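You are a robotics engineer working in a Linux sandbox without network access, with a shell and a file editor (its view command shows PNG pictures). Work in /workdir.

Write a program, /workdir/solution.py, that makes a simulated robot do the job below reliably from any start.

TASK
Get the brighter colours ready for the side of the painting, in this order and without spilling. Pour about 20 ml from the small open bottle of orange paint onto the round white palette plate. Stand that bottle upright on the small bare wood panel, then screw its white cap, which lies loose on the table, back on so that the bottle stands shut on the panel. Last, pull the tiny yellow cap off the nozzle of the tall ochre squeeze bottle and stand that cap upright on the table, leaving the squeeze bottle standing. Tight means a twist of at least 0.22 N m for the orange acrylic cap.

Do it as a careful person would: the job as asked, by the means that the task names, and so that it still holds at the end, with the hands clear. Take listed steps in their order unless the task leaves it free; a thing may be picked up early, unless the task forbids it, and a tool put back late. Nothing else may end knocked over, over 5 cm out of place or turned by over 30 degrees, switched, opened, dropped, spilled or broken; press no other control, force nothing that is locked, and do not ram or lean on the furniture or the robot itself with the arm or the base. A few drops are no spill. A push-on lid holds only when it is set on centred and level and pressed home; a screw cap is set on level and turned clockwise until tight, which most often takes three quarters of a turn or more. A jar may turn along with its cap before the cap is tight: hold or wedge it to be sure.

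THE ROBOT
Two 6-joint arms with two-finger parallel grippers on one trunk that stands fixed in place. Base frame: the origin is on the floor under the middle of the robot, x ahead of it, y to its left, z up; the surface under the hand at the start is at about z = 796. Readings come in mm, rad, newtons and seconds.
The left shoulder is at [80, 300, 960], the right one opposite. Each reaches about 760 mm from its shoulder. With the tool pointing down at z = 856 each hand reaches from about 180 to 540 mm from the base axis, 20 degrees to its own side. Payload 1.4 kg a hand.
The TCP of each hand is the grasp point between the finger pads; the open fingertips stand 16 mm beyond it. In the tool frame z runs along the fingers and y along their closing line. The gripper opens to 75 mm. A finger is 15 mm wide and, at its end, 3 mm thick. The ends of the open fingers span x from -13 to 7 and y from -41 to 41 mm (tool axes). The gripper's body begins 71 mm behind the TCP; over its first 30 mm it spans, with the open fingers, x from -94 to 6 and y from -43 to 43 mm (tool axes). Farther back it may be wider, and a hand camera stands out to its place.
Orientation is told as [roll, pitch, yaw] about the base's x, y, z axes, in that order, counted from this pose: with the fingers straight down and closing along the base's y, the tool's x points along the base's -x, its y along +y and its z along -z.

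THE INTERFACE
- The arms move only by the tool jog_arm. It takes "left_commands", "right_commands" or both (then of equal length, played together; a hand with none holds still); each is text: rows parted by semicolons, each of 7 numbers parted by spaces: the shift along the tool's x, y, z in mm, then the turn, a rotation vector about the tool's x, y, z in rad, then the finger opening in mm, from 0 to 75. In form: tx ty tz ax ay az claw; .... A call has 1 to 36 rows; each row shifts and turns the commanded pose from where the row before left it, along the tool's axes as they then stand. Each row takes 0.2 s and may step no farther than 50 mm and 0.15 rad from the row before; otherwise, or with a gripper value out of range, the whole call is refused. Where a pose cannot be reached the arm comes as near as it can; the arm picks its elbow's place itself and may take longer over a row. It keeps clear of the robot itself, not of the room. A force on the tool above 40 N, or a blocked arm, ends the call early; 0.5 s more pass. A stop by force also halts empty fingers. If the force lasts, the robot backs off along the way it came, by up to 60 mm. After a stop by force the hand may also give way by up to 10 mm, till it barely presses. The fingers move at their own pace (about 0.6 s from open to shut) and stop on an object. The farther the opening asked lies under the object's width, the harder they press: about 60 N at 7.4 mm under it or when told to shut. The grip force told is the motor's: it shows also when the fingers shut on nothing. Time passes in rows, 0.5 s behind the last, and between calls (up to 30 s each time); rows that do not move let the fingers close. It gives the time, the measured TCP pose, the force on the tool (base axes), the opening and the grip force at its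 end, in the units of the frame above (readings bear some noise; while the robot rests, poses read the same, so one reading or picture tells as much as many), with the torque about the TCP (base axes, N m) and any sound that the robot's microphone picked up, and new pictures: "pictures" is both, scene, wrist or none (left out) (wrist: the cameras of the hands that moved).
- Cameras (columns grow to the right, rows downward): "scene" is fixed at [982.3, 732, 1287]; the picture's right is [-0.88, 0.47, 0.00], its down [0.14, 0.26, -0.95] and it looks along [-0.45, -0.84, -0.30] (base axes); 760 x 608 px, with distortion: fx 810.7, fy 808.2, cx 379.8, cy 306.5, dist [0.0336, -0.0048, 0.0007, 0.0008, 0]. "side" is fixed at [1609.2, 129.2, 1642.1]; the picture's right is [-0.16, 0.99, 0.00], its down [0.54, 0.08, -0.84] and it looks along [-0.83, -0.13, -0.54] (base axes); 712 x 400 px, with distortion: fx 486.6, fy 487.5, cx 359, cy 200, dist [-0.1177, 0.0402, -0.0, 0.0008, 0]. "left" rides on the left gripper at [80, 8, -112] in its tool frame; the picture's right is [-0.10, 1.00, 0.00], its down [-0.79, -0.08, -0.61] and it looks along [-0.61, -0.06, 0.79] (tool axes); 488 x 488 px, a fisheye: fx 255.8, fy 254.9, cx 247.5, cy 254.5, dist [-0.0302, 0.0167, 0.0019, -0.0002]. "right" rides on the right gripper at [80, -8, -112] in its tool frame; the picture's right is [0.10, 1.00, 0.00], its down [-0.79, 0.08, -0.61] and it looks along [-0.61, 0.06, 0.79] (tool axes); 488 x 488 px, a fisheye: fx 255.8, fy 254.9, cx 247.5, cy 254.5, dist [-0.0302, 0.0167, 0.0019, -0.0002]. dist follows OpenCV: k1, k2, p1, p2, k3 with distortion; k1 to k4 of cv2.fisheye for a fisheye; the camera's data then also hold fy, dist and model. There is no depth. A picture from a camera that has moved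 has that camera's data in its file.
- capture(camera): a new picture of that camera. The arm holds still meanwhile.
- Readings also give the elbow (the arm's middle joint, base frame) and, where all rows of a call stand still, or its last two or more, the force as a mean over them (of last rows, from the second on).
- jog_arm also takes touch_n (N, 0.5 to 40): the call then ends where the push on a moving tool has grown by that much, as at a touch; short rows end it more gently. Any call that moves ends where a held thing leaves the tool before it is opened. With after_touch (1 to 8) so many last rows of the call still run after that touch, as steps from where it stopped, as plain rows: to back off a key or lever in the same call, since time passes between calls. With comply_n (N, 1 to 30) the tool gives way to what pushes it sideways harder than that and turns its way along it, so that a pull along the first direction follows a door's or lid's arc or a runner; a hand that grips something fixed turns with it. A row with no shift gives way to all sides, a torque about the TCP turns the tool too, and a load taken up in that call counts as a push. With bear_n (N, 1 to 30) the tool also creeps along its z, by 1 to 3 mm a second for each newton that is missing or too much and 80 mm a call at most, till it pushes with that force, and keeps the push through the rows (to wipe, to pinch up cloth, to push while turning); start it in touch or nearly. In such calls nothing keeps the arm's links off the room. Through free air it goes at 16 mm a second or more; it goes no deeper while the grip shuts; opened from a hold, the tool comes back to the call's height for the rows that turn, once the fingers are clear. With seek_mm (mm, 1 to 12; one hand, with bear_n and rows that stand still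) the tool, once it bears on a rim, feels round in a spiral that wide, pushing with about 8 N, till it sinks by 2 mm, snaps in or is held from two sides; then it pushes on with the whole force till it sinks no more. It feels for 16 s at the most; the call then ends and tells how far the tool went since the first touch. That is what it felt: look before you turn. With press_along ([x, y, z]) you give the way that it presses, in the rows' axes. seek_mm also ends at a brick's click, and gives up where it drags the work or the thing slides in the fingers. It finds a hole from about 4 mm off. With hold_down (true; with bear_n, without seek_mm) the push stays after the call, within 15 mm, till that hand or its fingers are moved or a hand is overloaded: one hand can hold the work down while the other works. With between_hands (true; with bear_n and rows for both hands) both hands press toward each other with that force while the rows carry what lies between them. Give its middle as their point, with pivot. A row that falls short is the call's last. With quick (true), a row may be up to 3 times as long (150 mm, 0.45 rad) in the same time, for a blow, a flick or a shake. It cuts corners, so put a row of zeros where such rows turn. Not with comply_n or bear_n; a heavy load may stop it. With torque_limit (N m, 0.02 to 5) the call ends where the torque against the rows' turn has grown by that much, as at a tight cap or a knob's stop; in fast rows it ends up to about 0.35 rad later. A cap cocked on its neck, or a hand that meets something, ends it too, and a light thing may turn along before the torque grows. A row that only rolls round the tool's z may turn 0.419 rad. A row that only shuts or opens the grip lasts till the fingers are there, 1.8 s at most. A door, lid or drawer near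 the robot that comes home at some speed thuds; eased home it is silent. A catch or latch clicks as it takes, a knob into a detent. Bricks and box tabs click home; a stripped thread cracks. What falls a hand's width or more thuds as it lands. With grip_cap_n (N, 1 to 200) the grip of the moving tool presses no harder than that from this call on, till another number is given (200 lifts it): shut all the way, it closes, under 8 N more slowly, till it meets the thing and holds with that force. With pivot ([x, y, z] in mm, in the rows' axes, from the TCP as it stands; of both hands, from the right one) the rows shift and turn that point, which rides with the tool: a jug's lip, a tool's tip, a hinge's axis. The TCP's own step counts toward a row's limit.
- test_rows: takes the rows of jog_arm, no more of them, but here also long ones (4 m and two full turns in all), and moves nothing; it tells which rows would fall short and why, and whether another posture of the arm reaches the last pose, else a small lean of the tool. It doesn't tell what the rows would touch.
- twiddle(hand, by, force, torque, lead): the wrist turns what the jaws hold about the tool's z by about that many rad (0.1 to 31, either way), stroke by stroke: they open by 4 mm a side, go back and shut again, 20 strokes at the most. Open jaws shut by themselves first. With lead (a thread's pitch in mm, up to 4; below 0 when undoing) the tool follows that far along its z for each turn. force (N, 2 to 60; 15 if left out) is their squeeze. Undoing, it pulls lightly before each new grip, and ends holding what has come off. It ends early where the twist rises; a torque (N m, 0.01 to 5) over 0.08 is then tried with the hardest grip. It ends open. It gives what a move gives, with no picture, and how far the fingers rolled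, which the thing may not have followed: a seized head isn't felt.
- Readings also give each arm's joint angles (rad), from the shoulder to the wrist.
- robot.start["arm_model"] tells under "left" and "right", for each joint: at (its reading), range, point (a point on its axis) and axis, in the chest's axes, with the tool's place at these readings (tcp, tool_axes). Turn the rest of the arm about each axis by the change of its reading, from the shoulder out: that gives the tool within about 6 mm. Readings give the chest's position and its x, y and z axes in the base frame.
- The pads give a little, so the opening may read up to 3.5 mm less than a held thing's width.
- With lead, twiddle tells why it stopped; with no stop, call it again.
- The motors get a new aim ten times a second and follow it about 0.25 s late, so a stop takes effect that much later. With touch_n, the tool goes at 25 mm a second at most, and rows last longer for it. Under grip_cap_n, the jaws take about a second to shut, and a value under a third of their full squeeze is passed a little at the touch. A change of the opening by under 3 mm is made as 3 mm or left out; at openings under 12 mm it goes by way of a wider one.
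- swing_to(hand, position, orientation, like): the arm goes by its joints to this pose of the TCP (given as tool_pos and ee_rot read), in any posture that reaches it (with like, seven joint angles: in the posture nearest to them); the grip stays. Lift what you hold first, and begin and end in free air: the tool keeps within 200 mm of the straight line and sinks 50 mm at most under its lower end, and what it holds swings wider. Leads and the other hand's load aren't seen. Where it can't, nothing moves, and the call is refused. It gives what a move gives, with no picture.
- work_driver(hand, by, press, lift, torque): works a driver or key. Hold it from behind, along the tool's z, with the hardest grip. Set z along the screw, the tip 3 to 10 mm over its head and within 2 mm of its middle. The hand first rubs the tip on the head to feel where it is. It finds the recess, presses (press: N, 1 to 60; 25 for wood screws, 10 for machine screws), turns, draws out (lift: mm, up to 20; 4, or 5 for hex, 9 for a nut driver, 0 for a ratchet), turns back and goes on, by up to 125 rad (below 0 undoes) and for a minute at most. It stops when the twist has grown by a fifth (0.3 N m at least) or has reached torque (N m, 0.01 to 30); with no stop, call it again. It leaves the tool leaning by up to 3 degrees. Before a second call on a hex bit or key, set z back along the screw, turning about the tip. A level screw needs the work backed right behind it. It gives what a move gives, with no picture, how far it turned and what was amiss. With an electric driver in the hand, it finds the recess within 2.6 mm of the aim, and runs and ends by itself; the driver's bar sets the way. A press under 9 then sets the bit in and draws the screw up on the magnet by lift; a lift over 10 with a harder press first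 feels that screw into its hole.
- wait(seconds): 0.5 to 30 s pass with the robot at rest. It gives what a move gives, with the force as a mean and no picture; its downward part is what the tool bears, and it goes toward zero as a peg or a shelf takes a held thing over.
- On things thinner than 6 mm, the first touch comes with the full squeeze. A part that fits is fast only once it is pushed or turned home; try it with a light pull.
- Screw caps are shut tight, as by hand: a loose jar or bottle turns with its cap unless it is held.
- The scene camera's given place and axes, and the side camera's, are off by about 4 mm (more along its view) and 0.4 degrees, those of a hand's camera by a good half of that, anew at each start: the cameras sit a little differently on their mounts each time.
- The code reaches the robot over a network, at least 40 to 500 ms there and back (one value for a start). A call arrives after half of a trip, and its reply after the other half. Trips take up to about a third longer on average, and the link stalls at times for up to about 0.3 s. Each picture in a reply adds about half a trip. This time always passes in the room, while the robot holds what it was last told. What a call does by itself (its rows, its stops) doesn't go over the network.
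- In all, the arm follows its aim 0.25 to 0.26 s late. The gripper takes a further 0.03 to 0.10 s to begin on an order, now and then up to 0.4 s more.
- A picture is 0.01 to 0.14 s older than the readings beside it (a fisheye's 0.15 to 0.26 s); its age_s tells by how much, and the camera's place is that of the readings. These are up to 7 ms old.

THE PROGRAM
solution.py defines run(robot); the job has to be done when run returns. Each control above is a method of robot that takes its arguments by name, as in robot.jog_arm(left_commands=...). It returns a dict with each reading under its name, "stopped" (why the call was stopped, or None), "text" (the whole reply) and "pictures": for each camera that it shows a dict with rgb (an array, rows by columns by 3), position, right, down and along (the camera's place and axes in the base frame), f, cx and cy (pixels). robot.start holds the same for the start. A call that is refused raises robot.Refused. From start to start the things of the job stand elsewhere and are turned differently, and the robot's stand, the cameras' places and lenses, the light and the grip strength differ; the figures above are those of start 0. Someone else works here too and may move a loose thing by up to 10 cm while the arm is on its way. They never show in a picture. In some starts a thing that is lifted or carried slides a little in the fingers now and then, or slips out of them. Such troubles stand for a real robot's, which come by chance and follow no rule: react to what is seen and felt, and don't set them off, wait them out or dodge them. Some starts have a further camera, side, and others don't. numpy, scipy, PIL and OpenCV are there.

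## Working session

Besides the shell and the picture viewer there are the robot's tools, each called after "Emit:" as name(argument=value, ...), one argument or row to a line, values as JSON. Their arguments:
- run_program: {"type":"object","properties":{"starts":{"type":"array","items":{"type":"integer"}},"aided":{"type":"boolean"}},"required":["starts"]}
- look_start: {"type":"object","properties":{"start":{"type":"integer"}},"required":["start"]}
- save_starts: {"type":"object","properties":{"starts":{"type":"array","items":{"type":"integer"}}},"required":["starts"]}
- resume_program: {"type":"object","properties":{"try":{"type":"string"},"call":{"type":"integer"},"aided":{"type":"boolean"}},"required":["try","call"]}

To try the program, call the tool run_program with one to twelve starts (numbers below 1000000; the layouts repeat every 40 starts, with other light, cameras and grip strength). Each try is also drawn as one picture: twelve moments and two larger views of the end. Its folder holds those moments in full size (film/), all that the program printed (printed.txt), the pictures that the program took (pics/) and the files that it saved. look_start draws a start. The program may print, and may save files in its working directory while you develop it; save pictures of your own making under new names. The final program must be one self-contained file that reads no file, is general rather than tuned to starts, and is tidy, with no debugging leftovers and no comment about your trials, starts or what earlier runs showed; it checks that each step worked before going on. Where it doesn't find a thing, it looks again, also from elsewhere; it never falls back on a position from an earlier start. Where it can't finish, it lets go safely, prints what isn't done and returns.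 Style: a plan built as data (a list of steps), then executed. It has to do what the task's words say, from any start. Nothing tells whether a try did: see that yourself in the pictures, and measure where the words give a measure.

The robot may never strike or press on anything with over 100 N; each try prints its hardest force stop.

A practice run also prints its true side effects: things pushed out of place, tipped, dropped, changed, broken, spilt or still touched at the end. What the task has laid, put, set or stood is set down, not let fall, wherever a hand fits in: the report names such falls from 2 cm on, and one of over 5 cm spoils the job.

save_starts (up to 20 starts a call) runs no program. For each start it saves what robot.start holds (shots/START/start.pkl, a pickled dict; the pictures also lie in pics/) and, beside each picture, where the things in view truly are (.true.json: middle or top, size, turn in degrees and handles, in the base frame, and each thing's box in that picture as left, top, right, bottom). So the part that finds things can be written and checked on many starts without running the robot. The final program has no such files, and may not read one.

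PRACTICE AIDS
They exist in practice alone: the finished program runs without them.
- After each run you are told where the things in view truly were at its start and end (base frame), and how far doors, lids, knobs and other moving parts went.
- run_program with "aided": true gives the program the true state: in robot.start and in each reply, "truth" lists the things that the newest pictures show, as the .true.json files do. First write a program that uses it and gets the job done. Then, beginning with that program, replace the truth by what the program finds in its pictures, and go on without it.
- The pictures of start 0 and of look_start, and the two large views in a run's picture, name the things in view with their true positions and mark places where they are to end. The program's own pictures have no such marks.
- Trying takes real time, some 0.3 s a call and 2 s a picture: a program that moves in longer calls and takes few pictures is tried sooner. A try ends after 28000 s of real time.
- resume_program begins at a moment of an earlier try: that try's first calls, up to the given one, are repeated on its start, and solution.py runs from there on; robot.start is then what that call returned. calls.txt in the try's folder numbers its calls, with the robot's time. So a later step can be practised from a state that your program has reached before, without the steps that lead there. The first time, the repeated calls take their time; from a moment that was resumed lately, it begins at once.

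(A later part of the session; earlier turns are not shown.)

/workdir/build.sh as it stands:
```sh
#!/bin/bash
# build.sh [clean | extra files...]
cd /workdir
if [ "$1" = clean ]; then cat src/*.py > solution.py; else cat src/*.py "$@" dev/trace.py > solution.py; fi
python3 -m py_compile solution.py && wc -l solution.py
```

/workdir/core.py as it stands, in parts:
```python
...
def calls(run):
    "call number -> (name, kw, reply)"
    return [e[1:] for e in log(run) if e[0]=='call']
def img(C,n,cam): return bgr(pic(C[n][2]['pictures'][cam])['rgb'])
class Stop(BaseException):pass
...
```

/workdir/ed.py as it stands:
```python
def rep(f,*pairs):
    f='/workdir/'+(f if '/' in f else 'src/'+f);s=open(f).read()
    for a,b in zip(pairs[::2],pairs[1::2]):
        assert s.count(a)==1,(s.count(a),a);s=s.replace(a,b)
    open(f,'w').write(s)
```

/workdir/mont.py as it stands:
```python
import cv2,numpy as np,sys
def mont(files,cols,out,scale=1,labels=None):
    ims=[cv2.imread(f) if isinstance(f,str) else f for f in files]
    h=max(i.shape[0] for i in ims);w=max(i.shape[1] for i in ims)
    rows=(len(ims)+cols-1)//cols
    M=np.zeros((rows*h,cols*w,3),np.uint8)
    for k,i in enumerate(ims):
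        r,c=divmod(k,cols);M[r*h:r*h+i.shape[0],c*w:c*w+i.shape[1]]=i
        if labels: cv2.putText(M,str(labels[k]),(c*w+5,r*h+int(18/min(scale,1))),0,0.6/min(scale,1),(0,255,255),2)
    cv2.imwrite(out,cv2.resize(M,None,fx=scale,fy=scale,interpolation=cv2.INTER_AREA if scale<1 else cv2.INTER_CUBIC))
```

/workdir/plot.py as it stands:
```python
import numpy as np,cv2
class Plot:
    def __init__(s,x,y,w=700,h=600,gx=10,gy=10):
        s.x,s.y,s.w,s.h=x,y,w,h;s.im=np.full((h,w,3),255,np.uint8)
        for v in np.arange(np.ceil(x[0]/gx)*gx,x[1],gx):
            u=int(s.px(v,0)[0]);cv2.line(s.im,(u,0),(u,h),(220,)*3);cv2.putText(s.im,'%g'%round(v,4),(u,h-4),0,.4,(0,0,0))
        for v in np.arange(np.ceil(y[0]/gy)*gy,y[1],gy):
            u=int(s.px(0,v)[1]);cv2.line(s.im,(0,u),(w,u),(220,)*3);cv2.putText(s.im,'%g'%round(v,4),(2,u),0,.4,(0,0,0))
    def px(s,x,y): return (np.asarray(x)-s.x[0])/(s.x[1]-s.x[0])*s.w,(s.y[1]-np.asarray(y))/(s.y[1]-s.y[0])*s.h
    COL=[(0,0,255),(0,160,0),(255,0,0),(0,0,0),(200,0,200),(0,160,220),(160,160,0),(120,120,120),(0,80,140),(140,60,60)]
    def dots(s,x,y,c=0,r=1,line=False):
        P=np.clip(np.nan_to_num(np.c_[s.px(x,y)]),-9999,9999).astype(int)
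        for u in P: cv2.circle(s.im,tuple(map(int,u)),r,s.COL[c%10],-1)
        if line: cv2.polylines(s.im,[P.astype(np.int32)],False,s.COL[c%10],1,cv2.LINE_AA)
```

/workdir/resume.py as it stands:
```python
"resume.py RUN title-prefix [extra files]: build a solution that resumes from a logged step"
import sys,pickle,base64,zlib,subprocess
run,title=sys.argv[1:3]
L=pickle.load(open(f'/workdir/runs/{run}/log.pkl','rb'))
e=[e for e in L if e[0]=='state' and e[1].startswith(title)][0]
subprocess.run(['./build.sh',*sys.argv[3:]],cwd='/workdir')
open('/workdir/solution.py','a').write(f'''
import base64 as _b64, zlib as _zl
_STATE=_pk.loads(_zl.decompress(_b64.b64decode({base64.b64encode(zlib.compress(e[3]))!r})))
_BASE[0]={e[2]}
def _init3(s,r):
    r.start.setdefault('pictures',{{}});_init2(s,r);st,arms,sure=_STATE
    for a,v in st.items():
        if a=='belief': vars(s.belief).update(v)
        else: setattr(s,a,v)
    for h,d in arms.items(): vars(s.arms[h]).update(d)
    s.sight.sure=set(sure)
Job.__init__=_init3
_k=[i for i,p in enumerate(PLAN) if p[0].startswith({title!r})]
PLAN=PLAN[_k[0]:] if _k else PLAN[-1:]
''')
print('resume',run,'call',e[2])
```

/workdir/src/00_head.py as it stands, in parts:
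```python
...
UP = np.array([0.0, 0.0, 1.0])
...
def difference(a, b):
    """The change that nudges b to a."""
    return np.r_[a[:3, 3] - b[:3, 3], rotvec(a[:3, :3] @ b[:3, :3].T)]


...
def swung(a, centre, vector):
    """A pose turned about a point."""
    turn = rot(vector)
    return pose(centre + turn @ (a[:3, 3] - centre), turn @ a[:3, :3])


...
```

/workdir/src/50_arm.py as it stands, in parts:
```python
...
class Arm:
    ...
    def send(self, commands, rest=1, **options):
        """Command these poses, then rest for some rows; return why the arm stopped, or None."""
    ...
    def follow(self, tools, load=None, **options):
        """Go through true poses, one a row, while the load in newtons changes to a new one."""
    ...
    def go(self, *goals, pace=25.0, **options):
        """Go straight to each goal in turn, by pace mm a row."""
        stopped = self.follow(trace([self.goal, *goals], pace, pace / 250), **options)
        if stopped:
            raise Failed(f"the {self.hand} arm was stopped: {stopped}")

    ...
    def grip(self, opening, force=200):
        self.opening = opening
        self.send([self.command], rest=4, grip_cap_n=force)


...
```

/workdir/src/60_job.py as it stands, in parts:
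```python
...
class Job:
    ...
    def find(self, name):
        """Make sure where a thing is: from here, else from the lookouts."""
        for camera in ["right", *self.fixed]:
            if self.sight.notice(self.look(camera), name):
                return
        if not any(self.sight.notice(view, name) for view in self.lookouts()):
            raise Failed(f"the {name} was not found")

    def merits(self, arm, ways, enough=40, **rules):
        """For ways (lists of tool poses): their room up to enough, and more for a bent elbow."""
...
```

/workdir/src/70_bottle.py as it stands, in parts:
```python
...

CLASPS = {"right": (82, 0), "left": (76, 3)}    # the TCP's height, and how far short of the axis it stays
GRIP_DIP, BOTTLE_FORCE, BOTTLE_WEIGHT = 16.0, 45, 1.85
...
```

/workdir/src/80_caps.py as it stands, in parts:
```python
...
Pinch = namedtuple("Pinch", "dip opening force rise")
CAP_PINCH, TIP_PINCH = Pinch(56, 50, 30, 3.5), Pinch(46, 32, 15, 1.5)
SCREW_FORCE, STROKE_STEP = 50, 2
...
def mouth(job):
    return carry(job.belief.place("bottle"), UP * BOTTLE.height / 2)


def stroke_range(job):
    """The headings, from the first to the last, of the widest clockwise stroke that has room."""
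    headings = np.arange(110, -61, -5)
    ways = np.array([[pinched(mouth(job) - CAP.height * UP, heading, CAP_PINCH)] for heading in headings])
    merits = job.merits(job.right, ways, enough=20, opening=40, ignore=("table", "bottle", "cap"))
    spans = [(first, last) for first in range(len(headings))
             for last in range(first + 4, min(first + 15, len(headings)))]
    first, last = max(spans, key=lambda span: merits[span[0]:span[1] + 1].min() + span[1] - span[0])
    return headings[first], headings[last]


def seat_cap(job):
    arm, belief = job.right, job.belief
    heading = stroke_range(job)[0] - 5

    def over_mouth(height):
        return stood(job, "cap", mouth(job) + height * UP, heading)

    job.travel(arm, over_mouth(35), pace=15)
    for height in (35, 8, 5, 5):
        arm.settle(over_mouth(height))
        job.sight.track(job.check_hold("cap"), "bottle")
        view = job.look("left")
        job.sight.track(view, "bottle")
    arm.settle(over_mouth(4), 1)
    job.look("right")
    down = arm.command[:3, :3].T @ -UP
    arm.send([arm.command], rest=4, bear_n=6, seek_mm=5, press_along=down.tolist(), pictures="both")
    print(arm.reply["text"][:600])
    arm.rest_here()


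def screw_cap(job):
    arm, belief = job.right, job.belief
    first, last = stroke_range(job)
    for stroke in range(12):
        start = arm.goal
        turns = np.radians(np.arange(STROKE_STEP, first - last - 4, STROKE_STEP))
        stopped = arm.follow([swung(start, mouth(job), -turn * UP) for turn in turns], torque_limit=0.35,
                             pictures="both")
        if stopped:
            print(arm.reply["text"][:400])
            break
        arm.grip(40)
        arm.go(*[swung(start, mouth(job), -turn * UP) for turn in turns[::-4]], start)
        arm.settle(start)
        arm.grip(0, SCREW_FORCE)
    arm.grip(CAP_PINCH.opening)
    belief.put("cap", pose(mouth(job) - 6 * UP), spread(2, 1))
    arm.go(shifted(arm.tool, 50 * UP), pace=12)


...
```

```bash
cd /workdir && python3 - <<'EOF'
from ed import rep
rep('70_bottle.py','"left": (76, 3)}','"left": (75, 7)}')
rep('80_caps.py','Pinch(56, 50, 30, 3.5)','Pinch(50, 50, 30, 3.5)','''key=lambda span: merits[span[0]:span[1] + 1].min() + span[1] - span[0])''','''key=lambda span: merits[span[0]:span[1] + 1].min() + 1.5 * (span[1] - span[0]))''',
'''    arm.send([arm.command], rest=4, bear_n=6''','''    arm.send([arm.command], rest=4, bear_n=6''')
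EOF
cat > dev/p1.py <<'EOF'

PLAN=[("find the things", survey, {}),("take the orange bottle", take_bottle, {}),("stand the bottle on the panel", stand_bottle, {}),
 ("hold the bottle with the left hand", hold_bottle, {}),("take the cap",take_cap,{}),("seat",seat_cap,{}),("screw",screw_cap,{}),("let go",let_go_of_bottle,{})]
EOF
./build.sh dev/p1.py
```

```text
1632 solution.py
```

Emit:
run_program(
  starts=[4,16],
  aided=true,
)

```text
start 4: the program ran to its end; ended at 200 s after 123 calls; force stops 0; side effects: none; picture: runs/016_start4/film.png
truly, at the start (base frame, mm): orange acrylic bottle middle [367.0, -43.0, 871.0], turned -121.0 degrees; palette plate middle [750.0, -152.0, 816.0], turned -90.0 degrees; bare wood panel middle [440.0, -185.0, 804.0], turned 0.0 degrees; yellow paint squeeze bottle middle [573.0, -213.0, 903.0], turned -41.0 degrees; orange acrylic cap middle [450.0, -310.0, 808.0], turned -90.0 degrees; green flat brush middle [402.0, 407.0, 810.0], turned 28.0 degrees; nozzle cap middle [573.0, -213.0, 1005.0], turned -41.0 degrees; taped painting middle [620.0, 208.0, 802.0], turned -92.0 degrees; paper towel roll middle [641.0, -363.0, 939.0], turned -90.0 degrees; roll's loose sheet middle [639.0, -398.0, 940.0], its own corners [[682.0, -357.0, 801.0], [586.0, -388.0, 800.0], [577.0, -379.0, 1076.0], [676.0, -346.0, 1078.0]], 7% lying open; black pencil middle [555.0, 538.0, 804.0], turned 4.0 degrees; red tube plug middle [496.0, 596.0, 810.0], turned 12.0 degrees; clear brush guard middle [567.0, 582.0, 806.0], turned 13.0 degrees; gesso jar lid middle [438.0, 638.0, 829.0], turned -90.0 degrees; gesso jar middle [438.0, 638.0, 816.0], turned -90.0 degrees; brown pointed brush middle [573.0, 614.0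, 808.0], turned -168.0 degrees
truly, at the end (base frame, mm): orange acrylic bottle middle [437.0, -177.0, 875.0], turned -147.0 degrees; palette plate middle [750.0, -152.0, 816.0], turned -90.0 degrees; bare wood panel middle [440.0, -185.0, 804.0], turned 0.0 degrees; yellow paint squeeze bottle middle [573.0, -213.0, 903.0], turned -41.0 degrees; orange acrylic cap middle [437.0, -177.0, 938.0], turned 31.0 degrees; nozzle cap middle [573.0, -213.0, 1005.0], turned -41.0 degrees; paper towel roll middle [641.0, -363.0, 939.0], turned -90.0 degrees; roll's loose sheet middle [639.0, -398.0, 940.0], its own corners [[682.0, -357.0, 801.0], [586.0, -388.0, 800.0], [577.0, -379.0, 1076.0], [676.0, -346.0, 1078.0]], 7% lying open; taped painting middle [620.0, 208.0, 802.0], turned -92.0 degrees; black flat brush middle [772.0, -401.0, 902.0], turned 87.0 degrees; water pail middle [800.0, -348.0, 856.0], turned -90.0 degrees; wide wash brush middle [795.0, -405.0, 901.0], turned 80.0 degrees
time: 116.7
left_tool_pos: [429.3, -182.3, 901.8]
left_ee_rot: [0.281, -1.317, -2.044]
left_wrist_force: [0.4, -0.1, -0.6]
left_mean force: [-1.93, 2.19, 0.65]
left_wrist_torque: [0.12, -0.09, -0.03]
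left_finger_gap: 46.6
left_grip_force: 43.2
left_joint angles: [0.702, 0.878, 0.0, 1.391, -0.236, 0.569, -0.468]
left_elbow: [230.0, 156.0, 1128.8]
right_tool_pos: [440.8, -181.3, 949.8]
right_ee_rot: [0.0, -0.724, 1.745]
right_wrist_force: [1.2, -0.4, 0.0]
right_mean force: [0.97, -0.99, 7.08]
right_wrist_torque: [-0.04, 0.05, 0.0]
right_finger_gap: 28.9
right_grip_force: 27.1
right_joint angles:
time: 192.0
left_tool_pos: [426.9, -183.4, 902.0]
left_ee_rot: [0.313, -1.319, -2.087]
left_wrist_force: [0.0, 0.6, -0.3]
left_wrist_torque: [0.01, -0.05, 0.06]
left_finger_gap: 46.2
left_grip_force: 40.6
left_joint angles: [0.705, 0.878, 0.0, 1.391, -0.237, 0.559, -0.478]
left_elbow: [230.1, 155.0, 1129.0]
right_tool_pos: [433.9, -179.1, 946.1]
right_ee_rot: [-0.03, -0.698, 0.855]
right_wrist_for
All done.

start 16: the program ran to its end; ended at 223 s after 134 calls; force stops 0; side effects: none; picture: runs/016_start16/film.png
truly, at the start (base frame, mm): orange acrylic bottle middle [416.0, -27.0, 871.0], turned -84.0 degrees; palette plate middle [800.0, -152.0, 816.0], turned -90.0 degrees; bare wood panel middle [490.0, -185.0, 804.0], turned 0.0 degrees; yellow paint squeeze bottle middle [610.0, -263.0, 903.0], turned -157.0 degrees; orange acrylic cap middle [500.0, -310.0, 808.0], turned -90.0 degrees; green flat brush middle [452.0, 407.0, 810.0], turned 28.0 degrees; nozzle cap middle [610.0, -263.0, 1005.0], turned -157.0 degrees; taped painting middle [670.0, 208.0, 802.0], turned -92.0 degrees; paper towel roll middle [691.0, -363.0, 939.0], turned -90.0 degrees; roll's loose sheet middle [689.0, -398.0, 940.0], its own corners [[732.0, -357.0, 801.0], [636.0, -388.0, 800.0], [627.0, -379.0, 1076.0], [726.0, -346.0, 1078.0]], 7% lying open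; black pencil middle [605.0, 538.0, 804.0], turned 4.0 degrees; red tube plug middle [546.0, 596.0, 810.0], turned 12.0 degrees; gesso jar lid middle [488.0, 638.0, 829.0], turned -90.0 degrees; gesso jar middle [488.0, 638.0, 816.0], turned -90.0 degrees; clear brush guard middle [617.0, 582.0, 806.0], turned 13.0 degrees; brown pointed brush middle [623.0, 614.0, 808.0], turned -168.0 degrees
truly, at the end (base frame, mm): orange acrylic bottle middle [490.0, -172.0, 875.0], turned -112.0 degrees; palette plate middle [800.0, -152.0, 816.0], turned -90.0 degrees; bare wood panel middle [491.0, -185.0, 804.0], turned 0.0 degrees; yellow paint squeeze bottle middle [610.0, -263.0, 903.0], turned -157.0 degrees; orange acrylic cap middle [490.0, -172.0, 938.0], turned 63.0 degrees; nozzle cap middle [610.0, -263.0, 1005.0], turned -157.0 degrees; paper towel roll middle [691.0, -363.0, 939.0], turned -90.0 degrees; roll's loose sheet middle [689.0, -398.0, 940.0], its own corners [[732.0, -357.0, 801.0], [636.0, -388.0, 800.0], [627.0, -379.0, 1076.0], [726.0, -346.0, 1078.0]], 7% lying open; taped painting middle [670.0, 208.0, 802.0], turned -92.0 degrees; black flat brush middle [822.0, -401.0, 902.0], turned 87.0 degrees; water pail middle [850.0, -348.0, 856.0], turned -90.0 degrees; wide wash brush middle [845.0, -405.0, 901.0], turned 80.0 degrees
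time: 121.0
left_tool_pos: [482.1, -166.8, 903.3]
left_ee_rot: [0.122, -1.347, -1.805]
left_wrist_force: [-0.8, 0.6, 0.6]
left_mean force: [-1.86, 1.6, 0.26]
left_wrist_torque: [-0.12, 0.22, -0.04]
left_finger_gap: 46.0
left_grip_force: 48.3
left_joint angles: [0.625, 0.972, 0.0, 1.225, -0.199, 0.559, -0.396]
left_elbow: [252.7, 160.9, 1108.9]
right_tool_pos: [490.4, -176.1, 948.2]
right_ee_rot: [0.012, -0.758, 1.535]
right_wrist_force: [-9.0, -0.5, 7.8]
right_mean force: [0.27, -0.81, 7.54]
right_wrist_torque: [0.04, 0.08, -0.07]
right_finger_gap: 28.6
right_grip_force: 27.8
right_joint angle
time: 214.4
left_tool_pos: [482.0, -167.2, 903.5]
left_ee_rot: [0.143, -1.348, -1.827]
left_wrist_force: [-1.2, 1.0, -0.2]
left_wrist_torque: [-0.04, -0.1, 0.16]
left_finger_gap: 46.0
left_grip_force: 48.9
left_joint angles: [0.625, 0.974, 0.0, 1.223, -0.199, 0.557, -0.401]
left_elbow: [253.1, 161.0, 1107.9]
right_tool_pos: [488.4, -174.8, 944.6]
right_ee_rot: [-0.016, -0.752, 1.086]
right_wrist_f
All done.
```

```bash
cd /workdir && sed -n '/== take the cap/,$p' runs/016_start4/trace.txt | cut -c1-260 | sed "s/'pictures': 'both'//; s/cmd-q \[[^]]*\]//" | grep -v 'room share' | grep -v "grip_cap_n': 200"; python3 - <<'EOF'
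from core import *
for run in ('016_start4','016_start16'):
  C=calls(run);o=[]
  for n,(k,kw,r) in enumerate(C):
    t={x['name']:x for x in r.get('truth',[]) or []}
    if 'seek_mm' in kw: print(r['text'][r['text'].find('chest axes'):]);print({a:b for a,b in r.items() if a not in('text','pictures','truth') and not a.startswith(('left','right'))})
    if ('seek_mm' in kw or 'torque_limit' in kw):
        c=t.get('orange acrylic cap');b=t.get('orange acrylic bottle');print(n,c and (c['centre'],c['yaw']),b and (b['centre'],b['yaw']),r['stopped'],r['right_wrist_torque'],r['left_wrist_torque'],r.get('sound'))
EOF
```

```text
== take the cap call 54
   fuse #55 right right share 1.00 n 118 [-0.5 -0.1  0.7  0.1 -0.6  0. ] 
   fuse #55 right cap share 0.92 n 77 [ 5.3 -4.5 -0.4  1.8 -0.9  1.1] 
   fuse #56 scene bottle share 0.82 n 106 [ 1.6 -0.6 -0.5  0.3 -0.  -0. ] 
   fuse #56 scene squeeze share 0.98 n 141 [-18.   -7.9  -6.6  -0.4   0.9  -0.1] 
   route [[441.0, -349.0, 884.0]]
 #57 r t 73.0 tcp [ 442.2 -348.5  884.3]  gap 50.3 F [-1.7, 1.0, -0.4] M [-0.04, 0.02, 0.01]   off [-0.8 -0.  -0.5  0.8 -0.8 -0.1]
 #58 r t 74.3 tcp [ 439.7 -349.1  881.6]  gap 50.3 F [2.8, -0.6, -0.3] M [-0.07, 0.07, -0.03]   off [ 1.7  0.6  2.2  0.2 -0.3  0. ]
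   fuse #59 right cap share 0.99 n 83 [-2.1  5.4 -0.7  1.6 -0.3  0.1] 
 #60 r t 76.2 tcp [ 448.5 -322.1  844.5]  gap 50.3 F [0.7, -0.3, 1.6] M [0.01, 0.01, 0.06]   off [ 1.5 -0.2 -0.9 -0.1 -0.1  0.1]
   fuse #61 right cap share 0.90 n 76 [-0.3  2.5 -0.4  0.8 -1.2  0. ] 
 #62 r t 77.8 tcp [ 451.  -313.9  821.8]  gap 50.3 F [0.8, -0.5, 1.6] M [0.04, 0.02, 0.0]   off [ 1.5 -0.6 -2.  -0.   0.   0.1]
   fuse #63 right cap share 0.96 n 81 [-0.5  0.1 -0.2  0.8 -0.4  0. ] 
 #64 r t 79.3 tcp [ 452.  -314.2  818.6]  gap 50.3 F [-1.2, -0.2, 0.4] M [0.04, -0.01, -0.01]   off [ 0.6 -0.4  1.3  0.  -0.1 -0.2]
 #65 r t 80.6 tcp [ 453.4 -315.   819.8]  gap 50.3 F [-1.8, 0.1, 0.4] M [0.04, 0.0, 0.01]   off [-0.8  0.4  0.   0.2  0.1 -0.2]
   fuse #66 right cap share 0.99 n 83 [-0.1  0.3 -0.   0.6 -0.7  0. ] 
 #67 r t 83.3 tcp [ 453.6 -315.5  819.5]  gap 28.9 F [-1.5, 0.5, 0.8] M [-0.02, -0.01, 0.0] {'grip_cap_n': 30} 
   put cap [ 454.6 -308.9  808.5] ('right',)
 #68 r t 84.9 tcp [ 452.1 -314.9  845.9]  gap 28.9 F [0.7, -0.8, -1.7] M [-0.02, -0.05, 0.04]   off [ 0.4  0.3  3.9  0.5 -0.2 -0.1]
   fuse #69 right cap share 0.94 n 49 [ 1.4 -1.2  0.5 -0.8  0.1  0. ] 
-- err bottle [-1, 1, -1] squeeze [5, 1, 3] plate [6, 3, 8] panel [5, 1, 2] pail [8, 4, 3] roll [11, -3, 1] cap [4, 1, 1] | 25s l[ 1.7  1.4 -0.7  2.8 -0.3  0.2] r[-0.  -0.7  0.6 -1.2  0.5  0.8]
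== seat call 69
   fuse #70 scene bottle share 0.82 n 106 [-0.3 -1.8 -1.7  0.2  0.4  0. ] 
   fuse #70 scene squeeze share 0.98 n 141 [-17.   -7.6  -6.1  -0.5   1.2  -0.1] 
   route [[418.0, -231.0, 996.0], [439.0, -181.0, 995.0]]
 #71 r t 91.3 tcp [ 436.3 -181.3  995.1]  gap 28.9 F [-2.5, -0.2, -1.1] M [-0.05, 0.0, -0.02]   off [2.6 0.8 0.3 0.2 0.4 0.1]
 #72 r t 92.7 tcp [ 439.8 -181.2  994.6]  gap 28.9 F [-5.7, -0.6, -2.4] M [-0.05, -0.04, 0.03]   off [-0.9  0.7  0.7  0.3  0.   0.1]
 #73 r t 94.1 tcp [ 439.3 -180.   994.6]  gap 28.9 F [1.2, -0.5, 1.6] M [-0.06, -0.01, 0.0]   off [-0.4 -0.5  0.7 -0.2 -0.2  0.1]
   fuse #74 right cap share 1.00 n 54 [-0.  -2.2  0.6  0.5  0.6 -0. ] 
   fuse #74 right bottle share 0.93 n 115 [2.6 0.8 3.  0.8 0.5 0. ] 
   fuse #75 left bottle share 0.85 n 77 [ 2.3 -0.9  0.7  0.9 -0.  -0. ] 
 #76 r t 95.8 tcp [ 440.1 -177.9  970.7]  gap 28.9 F [3.2, 0.6, 1.5] M [-0.04, 0.01, 0.0]   off [ 0.6 -1.2 -1.9 -0.3 -0.1 -0.2]
 #77 r t 97.2 tcp [ 440.3 -178.9  968.6]  gap 28.9 F [2.8, 0.0, 1.3] M [0.03, 0.05, 0.02]   off [ 0.4 -0.2  0.2  0.1 -0.1 -0.1]
   fuse #78 right cap share 0.83 n 35 [0.  0.3 0.3 0.3 0.  0. ] 
   fuse #78 right bottle share 0.92 n 113 [ 1.4 -0.7  1.2  1.3  0.3 -0. ] 
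   fuse #79 left bottle share 0.87 n 78 [ 0.8 -0.9  0.3  0.8 -0.1 -0. ] 
 #80 r t 98.9 tcp [ 442.5 -179.8  964.4]  gap 28.9 F [-6.3, -0.1, -2.3] M [-0.1, -0.02, -0.01]   off [-1.4  0.6  1.3  0.2 -0.5  0.5]
 #81 r t 100.3 tcp [ 441.7 -179.3  962.6]  gap 28.9 F [5.6, 0.0, 1.1] M [-0.09, 0.05, -0.03]   off [-0.6  0.1  3.1 -0.2 -0.2 -0.3]
 #82 r t 101.6 tcp [ 440.6 -179.1  965.2]  gap 28.9 F [2.2, -0.6, -1.0] M [-0.01, -0.02, 0.01]   off [ 0.5 -0.1  0.5 -0.1 -0.1 -0. ]
   fuse #83 right cap share 0.81 n 34 [ 0.   0.6 -0.1  0.3 -0.5 -0. ] 
   fuse #83 right bottle share 0.89 n 109 [ 0.6 -2.4  1.3  1.7  0.6  0. ] 
   fuse #84 left bottle share 0.84 n 76 [ 0.6 -0.5  0.3  0.7 -0.1 -0. ] 
   fuse #85 right cap share 0.88 n 37 [ 0.   0.4 -0.   0.2 -0.5 -0. ] 
   fuse #85 right bottle share 0.89 n 109 [ 0.5 -2.   1.6  1.3  0.5  0. ] 
   fuse #86 left bottle share 0.82 n 74 [ 0.4 -0.4  0.2  0.7 -0.1 -0. ] 
 #87 r t 103.7 tcp [ 441.3 -181.   966.3]  gap 28.9 F [0.5, 1.0, -0.3] M [0.01, -0.01, 0.0]   off [-0.3  1.2 -1.6 -0.2  0.1  0.3]
 #88 r t 105.1 tcp [ 441.8 -179.5  966.6]  gap 28.9 F [0.9, -0.1, 0.1] M [0.03, 0.06, 0.02]   off [-0.8 -0.3 -1.9  0.1  0.2  0.1]
 #89 r t 106.4 tcp [ 441.3 -179.8  965.8]  gap 28.9 F [2.3, -0.5, 1.1] M [0.02, 0.06, -0.01]   off [-0.3 -0.  -1.1  0.   0.3 -0.1]
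 #90 r t 107.8 tcp [ 440.4 -180.5  963.7]  gap 28.9 F [2.3, -0.6, 1.6] M [-0.01, 0.04, -0.02]   off [ 0.6  0.7  1.   0.  -0.   0.1]
 #92 r t 116.7 tcp [ 441.3 -179.9  951.3]  gap 28.9 F [1.2, -0.4, 0.0] M [-0.04, 0.05, 0.0] {'bear_n': 6, 'seek_mm': 5, 'press_along': [0.6393108499727321, -0.022701585565672932, 0.7686132155511944], } stopped i
-- err bottle [1, 2, 0] squeeze [5, 1, 3] plate [7, 3, 8] panel [5, 1, 2] pail [8, 4, 3] roll [12, -3, 1] cap [1, 3, 0] | 54s l[ 1.9  1.5 -0.9  3.  -0.4  0.4] r[ 0.  -0.7  0.6 -1.2  0.3  0.8]
== screw call 92
 #93 r t 122.9 tcp [ 436.4 -178.5  950.5]  gap 28.9 F [2.9, -0.3, -0.1] M [0.04, 0.1, 0.09] {'torque_limit': 0.35, } 
 #95 r t 128.5 tcp [ 441.3 -180.8  949.6]  gap 39.6 F [-5.7, 0.2, -1.2] M [-0.06, 0.02, 0.03]   off [-0.   0.9  1.6  0.3  0.3 -0.3]
 #96 r t 129.9 tcp [ 442.1 -180.4  949.7]  gap 39.6 F [-4.9, 0.1, -1.8] M [-0.03, -0.07, -0.03]   off [-0.8  0.5  1.5  0.3  0.  -0. ]
 #97 r t 131.2 tcp [ 442.4 -180.1  953. ]  gap 39.6 F [0.4, 0.2, 0.2] M [-0.07, -0.02, 0.02]   off [-1.1  0.2 -1.7 -0.3 -0.1  0.1]
 #98 r t 132.6 tcp [ 440.9 -179.2  951.4]  gap 39.6 F [2.9, -0.1, 1.4] M [-0.01, 0.0, 0.0]   off [ 0.4 -0.7 -0.2 -0.3 -0.3 -0.1]
 #99 r t 134.4 tcp [ 441.7 -178.8  951.3]  gap 28.5 F [5.6, -0.9, 1.2] M [0.04, 0.09, 0.01] {'grip_cap_n': 50} 
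 #100 r t 140.6 tcp [ 435.7 -178.   949.8]  gap 28.5 F [3.3, -0.4, -0.8] M [0.07, 0.1, 0.09] {'torque_limit': 0.35, } 
 #102 r t 146.6 tcp [ 440.2 -180.1  952.1]  gap 40.3 F [-3.8, -0.1, -1.6] M [-0.06, -0.03, -0.04]   off [ 1.1  0.2 -0.9  0.2  0.1 -0.2]
 #103 r t 147.9 tcp [ 442.6 -180.   952.1]  gap 40.3 F [-0.3, 0.2, 0.5] M [-0.04, 0.03, 0.0]   off [-1.3  0.1 -0.8  0.1  0.4  0.1]
 #104 r t 149.3 tcp [ 442.2 -179.5  952.2]  gap 40.3 F [-1.4, 0.8, 0.3] M [-0.07, 0.01, 0.01]   off [-0.9 -0.4 -0.9 -0.4  0.2  0. ]
 #105 r t 150.7 tcp [ 440.8 -179.6  951.2]  gap 40.3 F [-0.4, 0.6, 0.0] M [-0.03, -0.03, 0.02]   off [ 0.5 -0.3  0.  -0.2 -0.1 -0. ]
 #106 r t 152.4 tcp [ 440.5 -179.6  951.2]  gap 28.5 F [1.1, 0.3, 1.4] M [-0.09, -0.03, -0.02] {'grip_cap_n': 50} 
 #107 r t 158.6 tcp [ 436.9 -177.3  949.8]  gap 28.5 F [5.0, -0.1, 0.2] M [0.08, 0.1, 0.09] {'torque_limit': 0.35, } 
 #109 r t 164.6 tcp [ 440.  -179.   950.9]  gap 39.6 F [-5.5, 1.3, -1.6] M [0.01, -0.02, -0.01]   off [ 1.3 -0.9  0.3 -0.  -0.5  0.2]
 #110 r t 166.0 tcp [ 441.3 -179.4  951.4]  gap 39.6 F [-4.9, 0.7, -1.0] M [-0.01, -0.01, -0.03]   off [-0.  -0.5 -0.1 -0.1  0.1 -0.3]
 #111 r t 167.8 tcp [ 440.6 -179.4  951.3]  gap 28.5 F [-1.3, 1.0, 0.2] M [-0.03, 0.0, -0.03] {'grip_cap_n': 50} 
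 #112 r t 173.9 tcp [ 436.3 -177.8  950.1]  gap 28.5 F [3.3, -0.1, -0.2] M [0.18, 0.07, 0.07] {'torque_limit': 0.35, } 
 #114 r t 179.8 tcp [ 440.9 -181.   952.6]  gap 39.6 F [-4.6, -0.8, -1.2] M [-0.02, 0.01, -0.03]   off [ 0.4  1.1 -1.4  0.   0.2 -0.3]
 #115 r t 181.1 tcp [ 441.2 -180.1  950.9]  gap 39.6 F [-0.9, -0.4, -0.3] M [-0.05, 0.02, 0.01]   off [ 0.1  0.2  0.4  0.1  0.  -0.1]
 #116 r t 182.9 tcp [ 439.9 -180.1  950.9]  gap 28.5 F [-1.6, 0.0, 0.3] M [-0.06, 0.01, 0.0] {'grip_cap_n': 50} 
 #117 r t 192.0 tcp [ 434.8 -177.1  949.5]  gap 28.5 F [0.5, 0.4, -0.6] M [0.03, 0.12, 0.04] {'torque_limit': 0.35, } stopped in row 28 (right hand): the torque grew by the amount asked; the commanded pose is no
   put cap [ 440.  -173.6  936.3] {}
 #119 r t 195.6 tcp [ 435.2 -176.7  999.1]  gap 50.3 F [0.7, -0.2, -2.5] M [0.03, -0.04, 0.01]   off [-0.5  0.1  0.5 -0.1 -0.1  0.2]
-- err bottle [4, 3, 0] squeeze [5, 1, 3] plate [7, 3, 8] panel [5, 1, 2] pail [8, 4, 3] roll [12, -3, 1] cap [5, 2, -2] | 92s l[ 1.9  1.5 -0.9  3.  -0.4  0.4] r[ 0.  -0.7  0.6 -1.2  0.3  0.8]
== let go call 119
 #121 l t 200.1 tcp [456.  -80.6 925.1]  gap 75.1 F [1.7, -1.2, -0.3] M [0.04, -0.02, 0.08]   off [ 1.8 -0.2 -0.2  0.7  0.7  0.4]
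   fuse #122 left left share 1.00 n 118 [-0.2  0.3  0.4 -0.1  0.3 -0.2] 
-- err bottle [3, 4, 1] squeeze [5, 1, 3] plate [7, 3, 8] panel [5, 1, 2] pail [8, 4, 3] roll [11, -3, 1] cap [3, 3, -2] | 5s l[ 1.8  1.5 -0.9  3.1 -0.5  0.3] r[ 0.  -0.7  0.6 -1.2  0.3  0.8]
chest axes: [[1.0, 0.0, 0.0], [0.0, 1.0, 0.0], [0.0, 0.0, 1.0]]
stopped in row 5 (right hand): it sank and bears again, or is held from two sides; the commanded pose is now the measured one
{'stopped': 'stopped in row 5 (right hand): it sank and bears again, or is held from two sides; the commanded pose is now the measured one', 'time': 116.7, 'the right tool went since the first touch': [1.3, -0.3, -9.7], 'chest position': [0.1, 0.1, 959.9], 'chest axes': [[1.0, 0.0, 0.0], [0.0, 1.0, 0.0], [0.0, 0.0, 1.0]], 'stopped in row 5 (right hand)': 'it sank and bears again, or is held from two sides; the commanded pose is now the measured one'}
92 ([439.0, -176.0, 941.0], -61.0) ([439.0, -175.0, 876.0], -142.0) stopped in row 5 (right hand): it sank and bears again, or is held from two sides; the commanded pose is now the measured one [-0.04, 0.05, 0.0] [0.12, -0.09, -0.03] None
93 ([438.0, -176.0, 940.0], -115.0) ([439.0, -176.0, 876.0], -142.0) None [0.04, 0.1, 0.09] [-0.05, -0.01, 0.04] None
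100 ([436.0, -177.0, 939.0], -169.0) ([437.0, -177.0, 876.0], -143.0) None [0.07, 0.1, 0.09] [-0.03, -0.05, -0.01] None
107 ([437.0, -177.0, 939.0], 137.0) ([437.0, -177.0, 876.0], -143.0) None [0.08, 0.1, 0.09] [-0.03, -0.06, 0.0] None
112 ([436.0, -178.0, 938.0], 83.0) ([436.0, -178.0, 876.0], -143.0) None [0.18, 0.07, 0.07] [-0.17, -0.11, 0.07] None
117 ([435.0, -176.0, 938.0], 31.0) ([436.0, -176.0, 876.0], -147.0) stopped in row 28 (right hand): the torque grew by the amount asked; the commanded pose is now the measured one [0.03, 0.12, 0.04] [0.01, -0.05, 0.06] None
chest axes: [[1.0, 0.0, 0.0002], [0.0, 1.0, 0.0], [-0.0002, 0.0, 1.0]]
{'stopped': None, 'time': 121.0, 'the right tool went since the first touch': [3.0, 3.2, -0.5], 'chest position': [-0.2, -0.0, 960.0], 'chest axes': [[1.0, 0.0, 0.0002], [0.0, 1.0, 0.0], [-0.0002, 0.0, 1.0]]}
90 ([490.0, -169.0, 941.0], -37.0) ([491.0, -171.0, 876.0], -112.0) None [0.04, 0.08, -0.07] [-0.12, 0.22, -0.04] None
91 ([495.0, -167.0, 940.0], -74.0) ([495.0, -168.0, 876.0], -110.0) None [0.07, 0.26, 0.19] [0.0, 0.41, -0.08] None
99 ([492.0, -170.0, 940.0], -116.0) ([492.0, -171.0, 876.0], -111.0) None [-0.1, -0.13, 0.07] [0.15, 0.11, -0.07] None
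106 ([490.0, -170.0, 939.0], -155.0) ([490.0, -171.0, 876.0], -112.0) None [-0.12, -0.04, 0.12] [0.22, 0.03, -0.1] None
111 ([491.0, -171.0, 939.0], 167.0) ([490.0, -172.0, 876.0], -111.0) None [-0.11, -0.14, 0.1] [0.22, 0.21, -0.06] None
117 ([491.0, -171.0, 938.0], 129.0) ([491.0, -172.0, 876.0], -111.0) None [-0.23, 0.0, 0.09] [0.32, 0.12, -0.09] None
123 ([491.0, -171.0, 938.0], 90.0) ([491.0, -172.0, 876.0], -111.0) None [-0.06, -0.16, 0.04] [0.11, 0.14, -0.01] None
128 ([490.0, -171.0, 938.0], 63.0) ([490.0, -171.0, 876.0], -112.0) stopped in row 16 (right hand): the torque grew by the amount asked; the commanded pose is now the measured one [0.09, 0.08, -0.01] [-0.04, -0.1, 0.16] None
```

View /workdir/runs/016_start4/film.png

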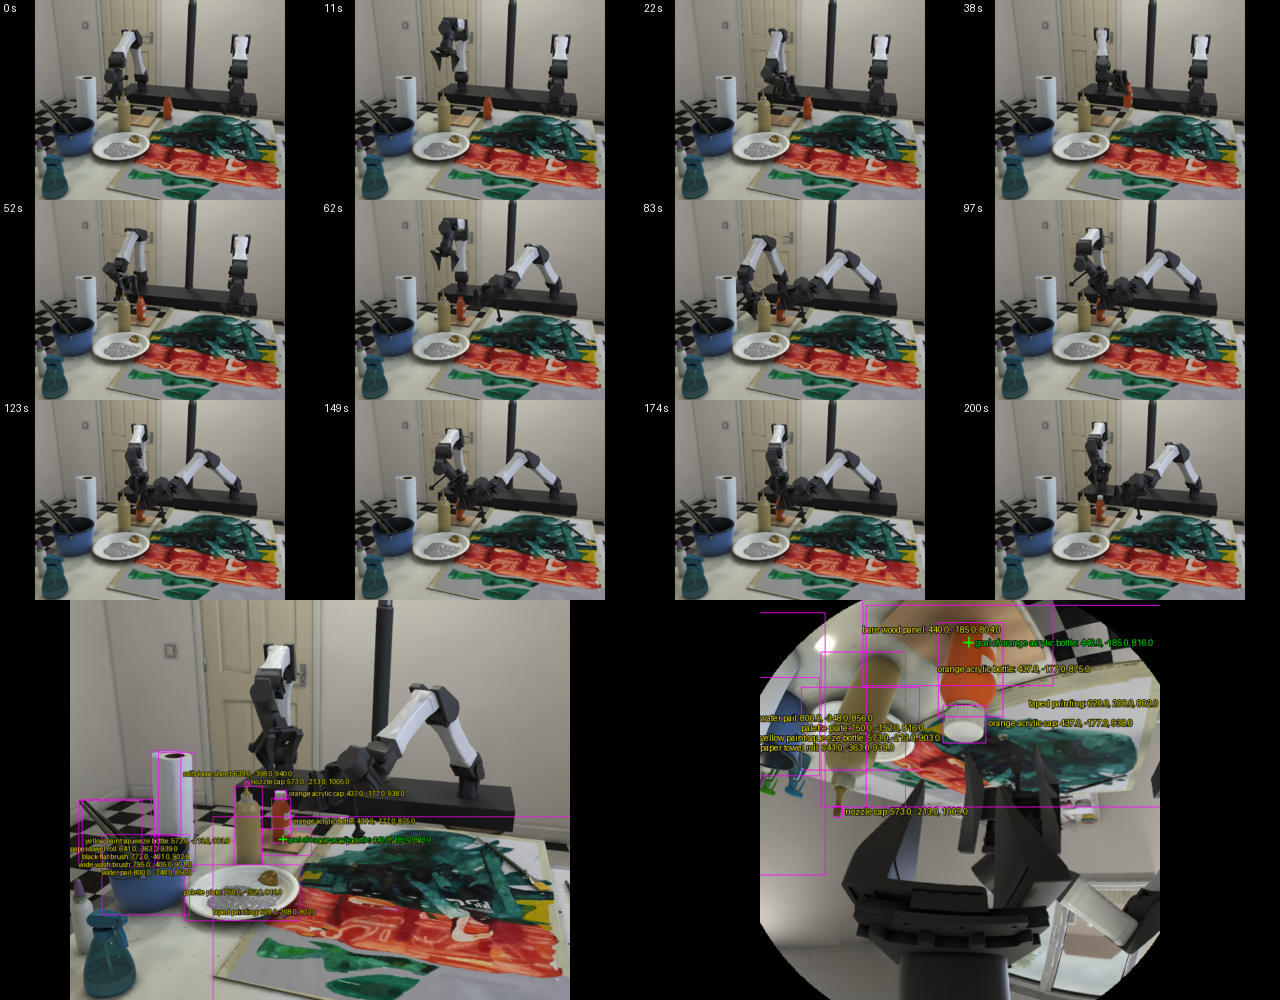

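```bash
cd /workdir
cat > dev/e6.py <<'EOF'

def screw_cap(job):
    arm, belief = job.right, job.belief
    first, last = stroke_range(job)
    start = arm.goal
    for stroke in range(12):
        turns = np.radians(np.arange(STROKE_STEP, first - last - 4, STROKE_STEP))
        stopped = arm.follow([swung(start, mouth(job), -turn * UP) for turn in turns], torque_limit=0.35, pictures="wrist")
        arm.grip(40)
        arm.go(*[swung(start, mouth(job), -turn * UP) for turn in turns[::-4] if not stopped or turn<.2], start)
        arm.grip(0, SCREW_FORCE)
        if stopped: break
    for turn in np.radians(np.arange(2,50,2)):
        arm.follow([swung(start, mouth(job), -turn * UP)],rest=3,pictures='wrist')
        r=arm.reply;c=_TRUTH['orange acrylic cap'];b=_TRUTH['orange acrylic bottle']
        print('%.0f'%np.degrees(turn),'got %.1f'%np.degrees(difference(start,arm.tool)[5]),'M',r['right_wrist_torque'][2],r['left_wrist_torque'][2],'F',r['right_mean force'],c['yaw'],b['yaw'],b['centre'],r.get('sound') or '',r['text'].split('chest axes')[1][60:200].strip())
    arm.grip(50)
PLAN=[("screw",screw_cap,{})]
EOF
python3 resume.py 016_start4 screw dev/e6.py; sed -n '/== seat/,$p' runs/016_start16/trace.txt | grep '^ #' | cut -c1-170 | sed -n '10,22p'
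```

```text
1647 solution.py
resume 016_start4 call 92
 #82 r t 96.3 tcp [ 490.7 -175.1  970.2] cmd-q [ 0.   0.8 -0.7  0.5  0.2 -0.7] gap 28.4 F [-3.7, -0.5, -0.9] M [0.01, 0.04, 0.0]   off [-0.4 -0.5 -2.7  0.2  0.  -0.1]
 #83 r t 97.7 tcp [ 490.5 -175.9  969.1] cmd-q [-0.   0.3  0.3 -0.2  0.3 -0.4] gap 28.4 F [1.0, -0.4, 1.1] M [-0.05, 0.01, -0.03]   off [-0.2  0.3 -1.7  0.1  0.1 -0.2]
 #84 r t 99.0 tcp [ 490.  -176.   967.8] cmd-q [-0.  -0.1  0.5 -0.5  0.4  0.2] gap 28.4 F [1.6, -1.0, 1.1] M [-0.06, 0.03, -0.03]   off [ 0.3  0.4 -0.3  0.1 -0.1 -0.2]
 #87 r t 100.8 tcp [ 489.8 -175.5  963.2] cmd-q [-0.2  0.1 -0.4  0.2  0.6 -0.3] gap 28.4 F [-2.6, 0.0, -0.8] M [-0.02, 0.03, 0.01]   off [ 0.4 -0.2  3.3  0.2 -0.1 -0.2]
 #88 r t 102.2 tcp [ 490.5 -176.   965.8] cmd-q [-0.2 -0.  -0.9  0.4  0.5  0. ] gap 28.4 F [-0.9, 0.5, -1.4] M [-0.06, 0.0, -0.01]   off [-0.3  0.3  0.6 -0.   0.  -0.1]
 #90 r t 121.0 tcp [ 493.7 -171.9  950.4] cmd-q [ 0.7  1.5 -8.3  8.4 -3.4 -0.6] gap 28.6 F [-9.0, -0.5, 7.8] M [0.04, 0.08, -0.07] {'bear_n': 6, 'seek_mm': 5, 'press_alon
 #91 r t 126.3 tcp [ 495.  -168.   950.4] cmd-q [ 0.2 -1.   0.2  1.1 -2.4  2.1] gap 28.6 F [-2.6, -1.9, 11.1] M [0.07, 0.26, 0.19] {'torque_limit': 0.35, 'pictures': 'bot
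 #92 r t 128.2 tcp [ 497.4 -172.3  935.4] cmd-q [ 0.  -2.4 -0.9  2.8 -0.1  1.9] gap 39.6 F [-1.6, -0.5, 4.4] M [0.08, 0.12, 0.03] {'grip_cap_n': 200} 
 #93 r t 131.2 tcp [ 498.6 -171.4  924.6] cmd-q [-0.7 -2.4 -1.1  2.6  1.7 -0. ] gap 40.0 F [-0.4, 1.5, 3.0] M [0.01, 0.04, -0.13]   off [-4.9 -0.5 25.9  1.6 -0.9 -0.5]
 #94 r t 132.5 tcp [ 496.7 -172.7  925.5] cmd-q [-0.9 -5.  -1.9  3.7  2.8  0.6] gap 39.8 F [0.2, 2.5, -4.5] M [0.07, -0.08, -0.12]   off [-3.   0.8 24.9  1.7 -1.1 -0.6]
 #95 r t 133.9 tcp [ 495.  -177.7  948.8] cmd-q [-0.6 -4.  -1.8  2.8  3.8  1.3] gap 39.6 F [-0.7, 0.7, -2.4] M [-0.03, -0.05, -0.01]   off [-1.3  5.8  1.7  1.4  0.1  0.1]
 #96 r t 135.2 tcp [ 493.9 -173.7  949.6] cmd-q [-0.4 -4.  -1.1  2.3  3.9  1.5] gap 39.6 F [4.0, -0.2, 0.1] M [-0.05, 0.02, 0.0]   off [-0.1  1.8  0.8  0.6  0.1 -0.1]
 #97 r t 136.6 tcp [ 493.  -172.1  949.3] cmd-q [-0.3 -4.1 -1.3  2.3  3.7  1.7] gap 39.6 F [4.6, -0.4, 0.5] M [-0.05, 0.02, -0.02]   off [ 0.7  0.2  1.1  0.  -0.1 -0.1]
```

Emit:
resume_program(
  try="016_start4",
  call=92,
  aided=true,
)

```text
start 4: the program ran to its end; ended at 232 s after 45 calls; force stops 0; side effects: orange acrylic is still touched; picture: runs/017_start4/film.png
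truly, at the start (base frame, mm): orange acrylic bottle middle [367.0, -43.0, 871.0], turned -121.0 degrees; palette plate middle [750.0, -152.0, 816.0], turned -90.0 degrees; bare wood panel middle [440.0, -185.0, 804.0], turned 0.0 degrees; yellow paint squeeze bottle middle [573.0, -213.0, 903.0], turned -41.0 degrees; orange acrylic cap middle [450.0, -310.0, 808.0], turned -90.0 degrees; green flat brush middle [402.0, 407.0, 810.0], turned 28.0 degrees; nozzle cap middle [573.0, -213.0, 1005.0], turned -41.0 degrees; taped painting middle [620.0, 208.0, 802.0], turned -92.0 degrees; paper towel roll middle [641.0, -363.0, 939.0], turned -90.0 degrees; roll's loose sheet middle [639.0, -398.0, 940.0], its own corners [[682.0, -357.0, 801.0], [586.0, -388.0, 800.0], [577.0, -379.0, 1076.0], [676.0, -346.0, 1078.0]], 7% lying open; black pencil middle [555.0, 538.0, 804.0], turned 4.0 degrees; red tube plug middle [496.0, 596.0, 810.0], turned 12.0 degrees; clear brush guard middle [567.0, 582.0, 806.0], turned 13.0 degrees; gesso jar lid middle [438.0, 638.0, 829.0], turned -90.0 degrees; gesso jar middle [438.0, 638.0, 816.0], turned -90.0 degrees; brown pointed brush middle [573.0, 614.0, 808.0], turned -168.0 degrees
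truly, at the end (base frame, mm): orange acrylic bottle middle [427.0, -174.0, 876.0], turned -151.0 degrees; palette plate middle [750.0, -152.0, 816.0], turned -90.0 degrees; bare wood panel middle [440.0, -185.0, 804.0], turned 0.0 degrees; yellow paint squeeze bottle middle [573.0, -213.0, 903.0], turned -41.0 degrees; orange acrylic cap middle [428.0, -175.0, 938.0], turned 21.0 degrees; nozzle cap middle [573.0, -213.0, 1005.0], turned -41.0 degrees; paper towel roll middle [641.0, -363.0, 939.0], turned -90.0 degrees; roll's loose sheet middle [639.0, -398.0, 940.0], its own corners [[682.0, -357.0, 801.0], [586.0, -388.0, 800.0], [577.0, -379.0, 1076.0], [676.0, -346.0, 1078.0]], 7% lying open; black flat brush middle [772.0, -401.0, 902.0], turned 87.0 degrees; water pail middle [800.0, -348.0, 856.0], turned -90.0 degrees; wide wash brush middle [795.0, -405.0, 901.0], turned 80.0 degrees; taped painting middle [620.0, 208.0, 802.0], turned -92.0 degrees
2 got 1.3 M 0.33 -0.24 F [5.4, -0.8, 2.08] 33.0 -147.0 [436.0, -176.0, 876.0]  
4 got 3.0 M 0.4 -0.23 F [5.17, -0.8, 1.79] 31.0 -147.0 [436.0, -176.0, 876.0]  
6 got 5.4 M 0.4 -0.26 F [5.06, -1.12, 1.61] 29.0 -147.0 [436.0, -176.0, 876.0]  
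8 got 6.9 M 0.39 -0.3 F [4.03, -0.93, 1.12] 27.0 -147.0 [436.0, -176.0, 876.0]  
10 got 8.8 M 0.41 -0.24 F [4.35, -1.42, 1.34] 25.0 -147.0 [436.0, -176.0, 876.0]  
12 got 10.6 M 0.61 -0.44 F [2.14, -1.54, 0.77] 23.0 -148.0 [435.0, -176.0, 876.0]  
14 got 11.6 M 0.75 -0.61 F [2.81, -2.1, 0.92] 22.0 -148.0 [434.0, -175.0, 876.0]  
16 got 13.3 M 0.98 -0.78 F [3.52, -2.36, 2.09] 21.0 -150.0 [431.0, -174.0, 876.0]  
18 got 14.6 M 0.99 -0.86 F [3.24, -2.12, 1.32] 21.0 -150.0 [430.0, -174.0, 876.0]  
20 got 16.2 M 1.02 -0.88 F [2.08, -2.54, 1.71] 20.0 -150.0 [430.0, -174.0, 876.0]  
22 got 18.4 M 1.12 -0.9 F [3.98, -2.48, 2.06] 20.0 -151.0 [429.0, -174.0, 876.0]  
24 got 19.9 M 1.06 -0.9 F [3.16, -2.49, 1.36] 20.0 -151.0 [429.0, -174.0, 876.0]  
26 got 22.3 M 1.02 -0.85 F [1.36, -2.63, 0.7] 20.0 -151.0 [429.0, -174.0, 876.0]  
28 got 24.3 M 0.99 -0.82 F [3.51, -2.76, 1.99] 20.0 -151.0 [429.0, -174.0, 876.0]  
30 got 26.0 M 1.06 -0.86 F [4.08, -2.57, 1.43] 20.0 -151.0 [429.0, -174.0, 876.0]  
32 got 28.0 M 1.07 -0.85 F [3.84, -2.42, 1.6] 20.0 -151.0 [428.0, -174.0, 876.0]  
34 got 29.5 M 1.13 -0.91 F [3.35, -2.27, 1.56] 19.0 -151.0 [428.0, -174.0, 876.0]  
36 got 31.3 M 1.06 -0.89 F [3.07, -1.75, 1.2] 19.0 -151.0 [427.0, -173.0, 876.0]  
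38 got 33.4 M 1.17 -0.97 F [3.96, -2.36, 1.89] 19.0 -152.0 [427.0, -173.0, 876.0]  
40 got 35.2 M 1.24 -1.03 F [3.97, -2.49, 1.68] 19.0 -152.0 [427.0, -173.0, 876.0]  
42 got 36.7 M 1.32 -1.09 F [3.71, -2.83, 1.5] 18.0 -152.0 [426.0, -173.0, 876.0]  
44 got 38.6 M 1.26 -1.05 F [3.07, -2.39, 1.65] 18.0 -152.0 [426.0, -173.0, 876.0]  
46 got 40.2 M 1.26 -1.1 F [3.41, -2.23, 1.76] 18.0 -153.0 [426.0, -173.0, 876.0]  
48 got 42.0 M 1.34 -1.08 F [2.31, -2.71, 1.81] 18.0 -153.0 [425.0, -173.0, 876.0]  
All done.
```

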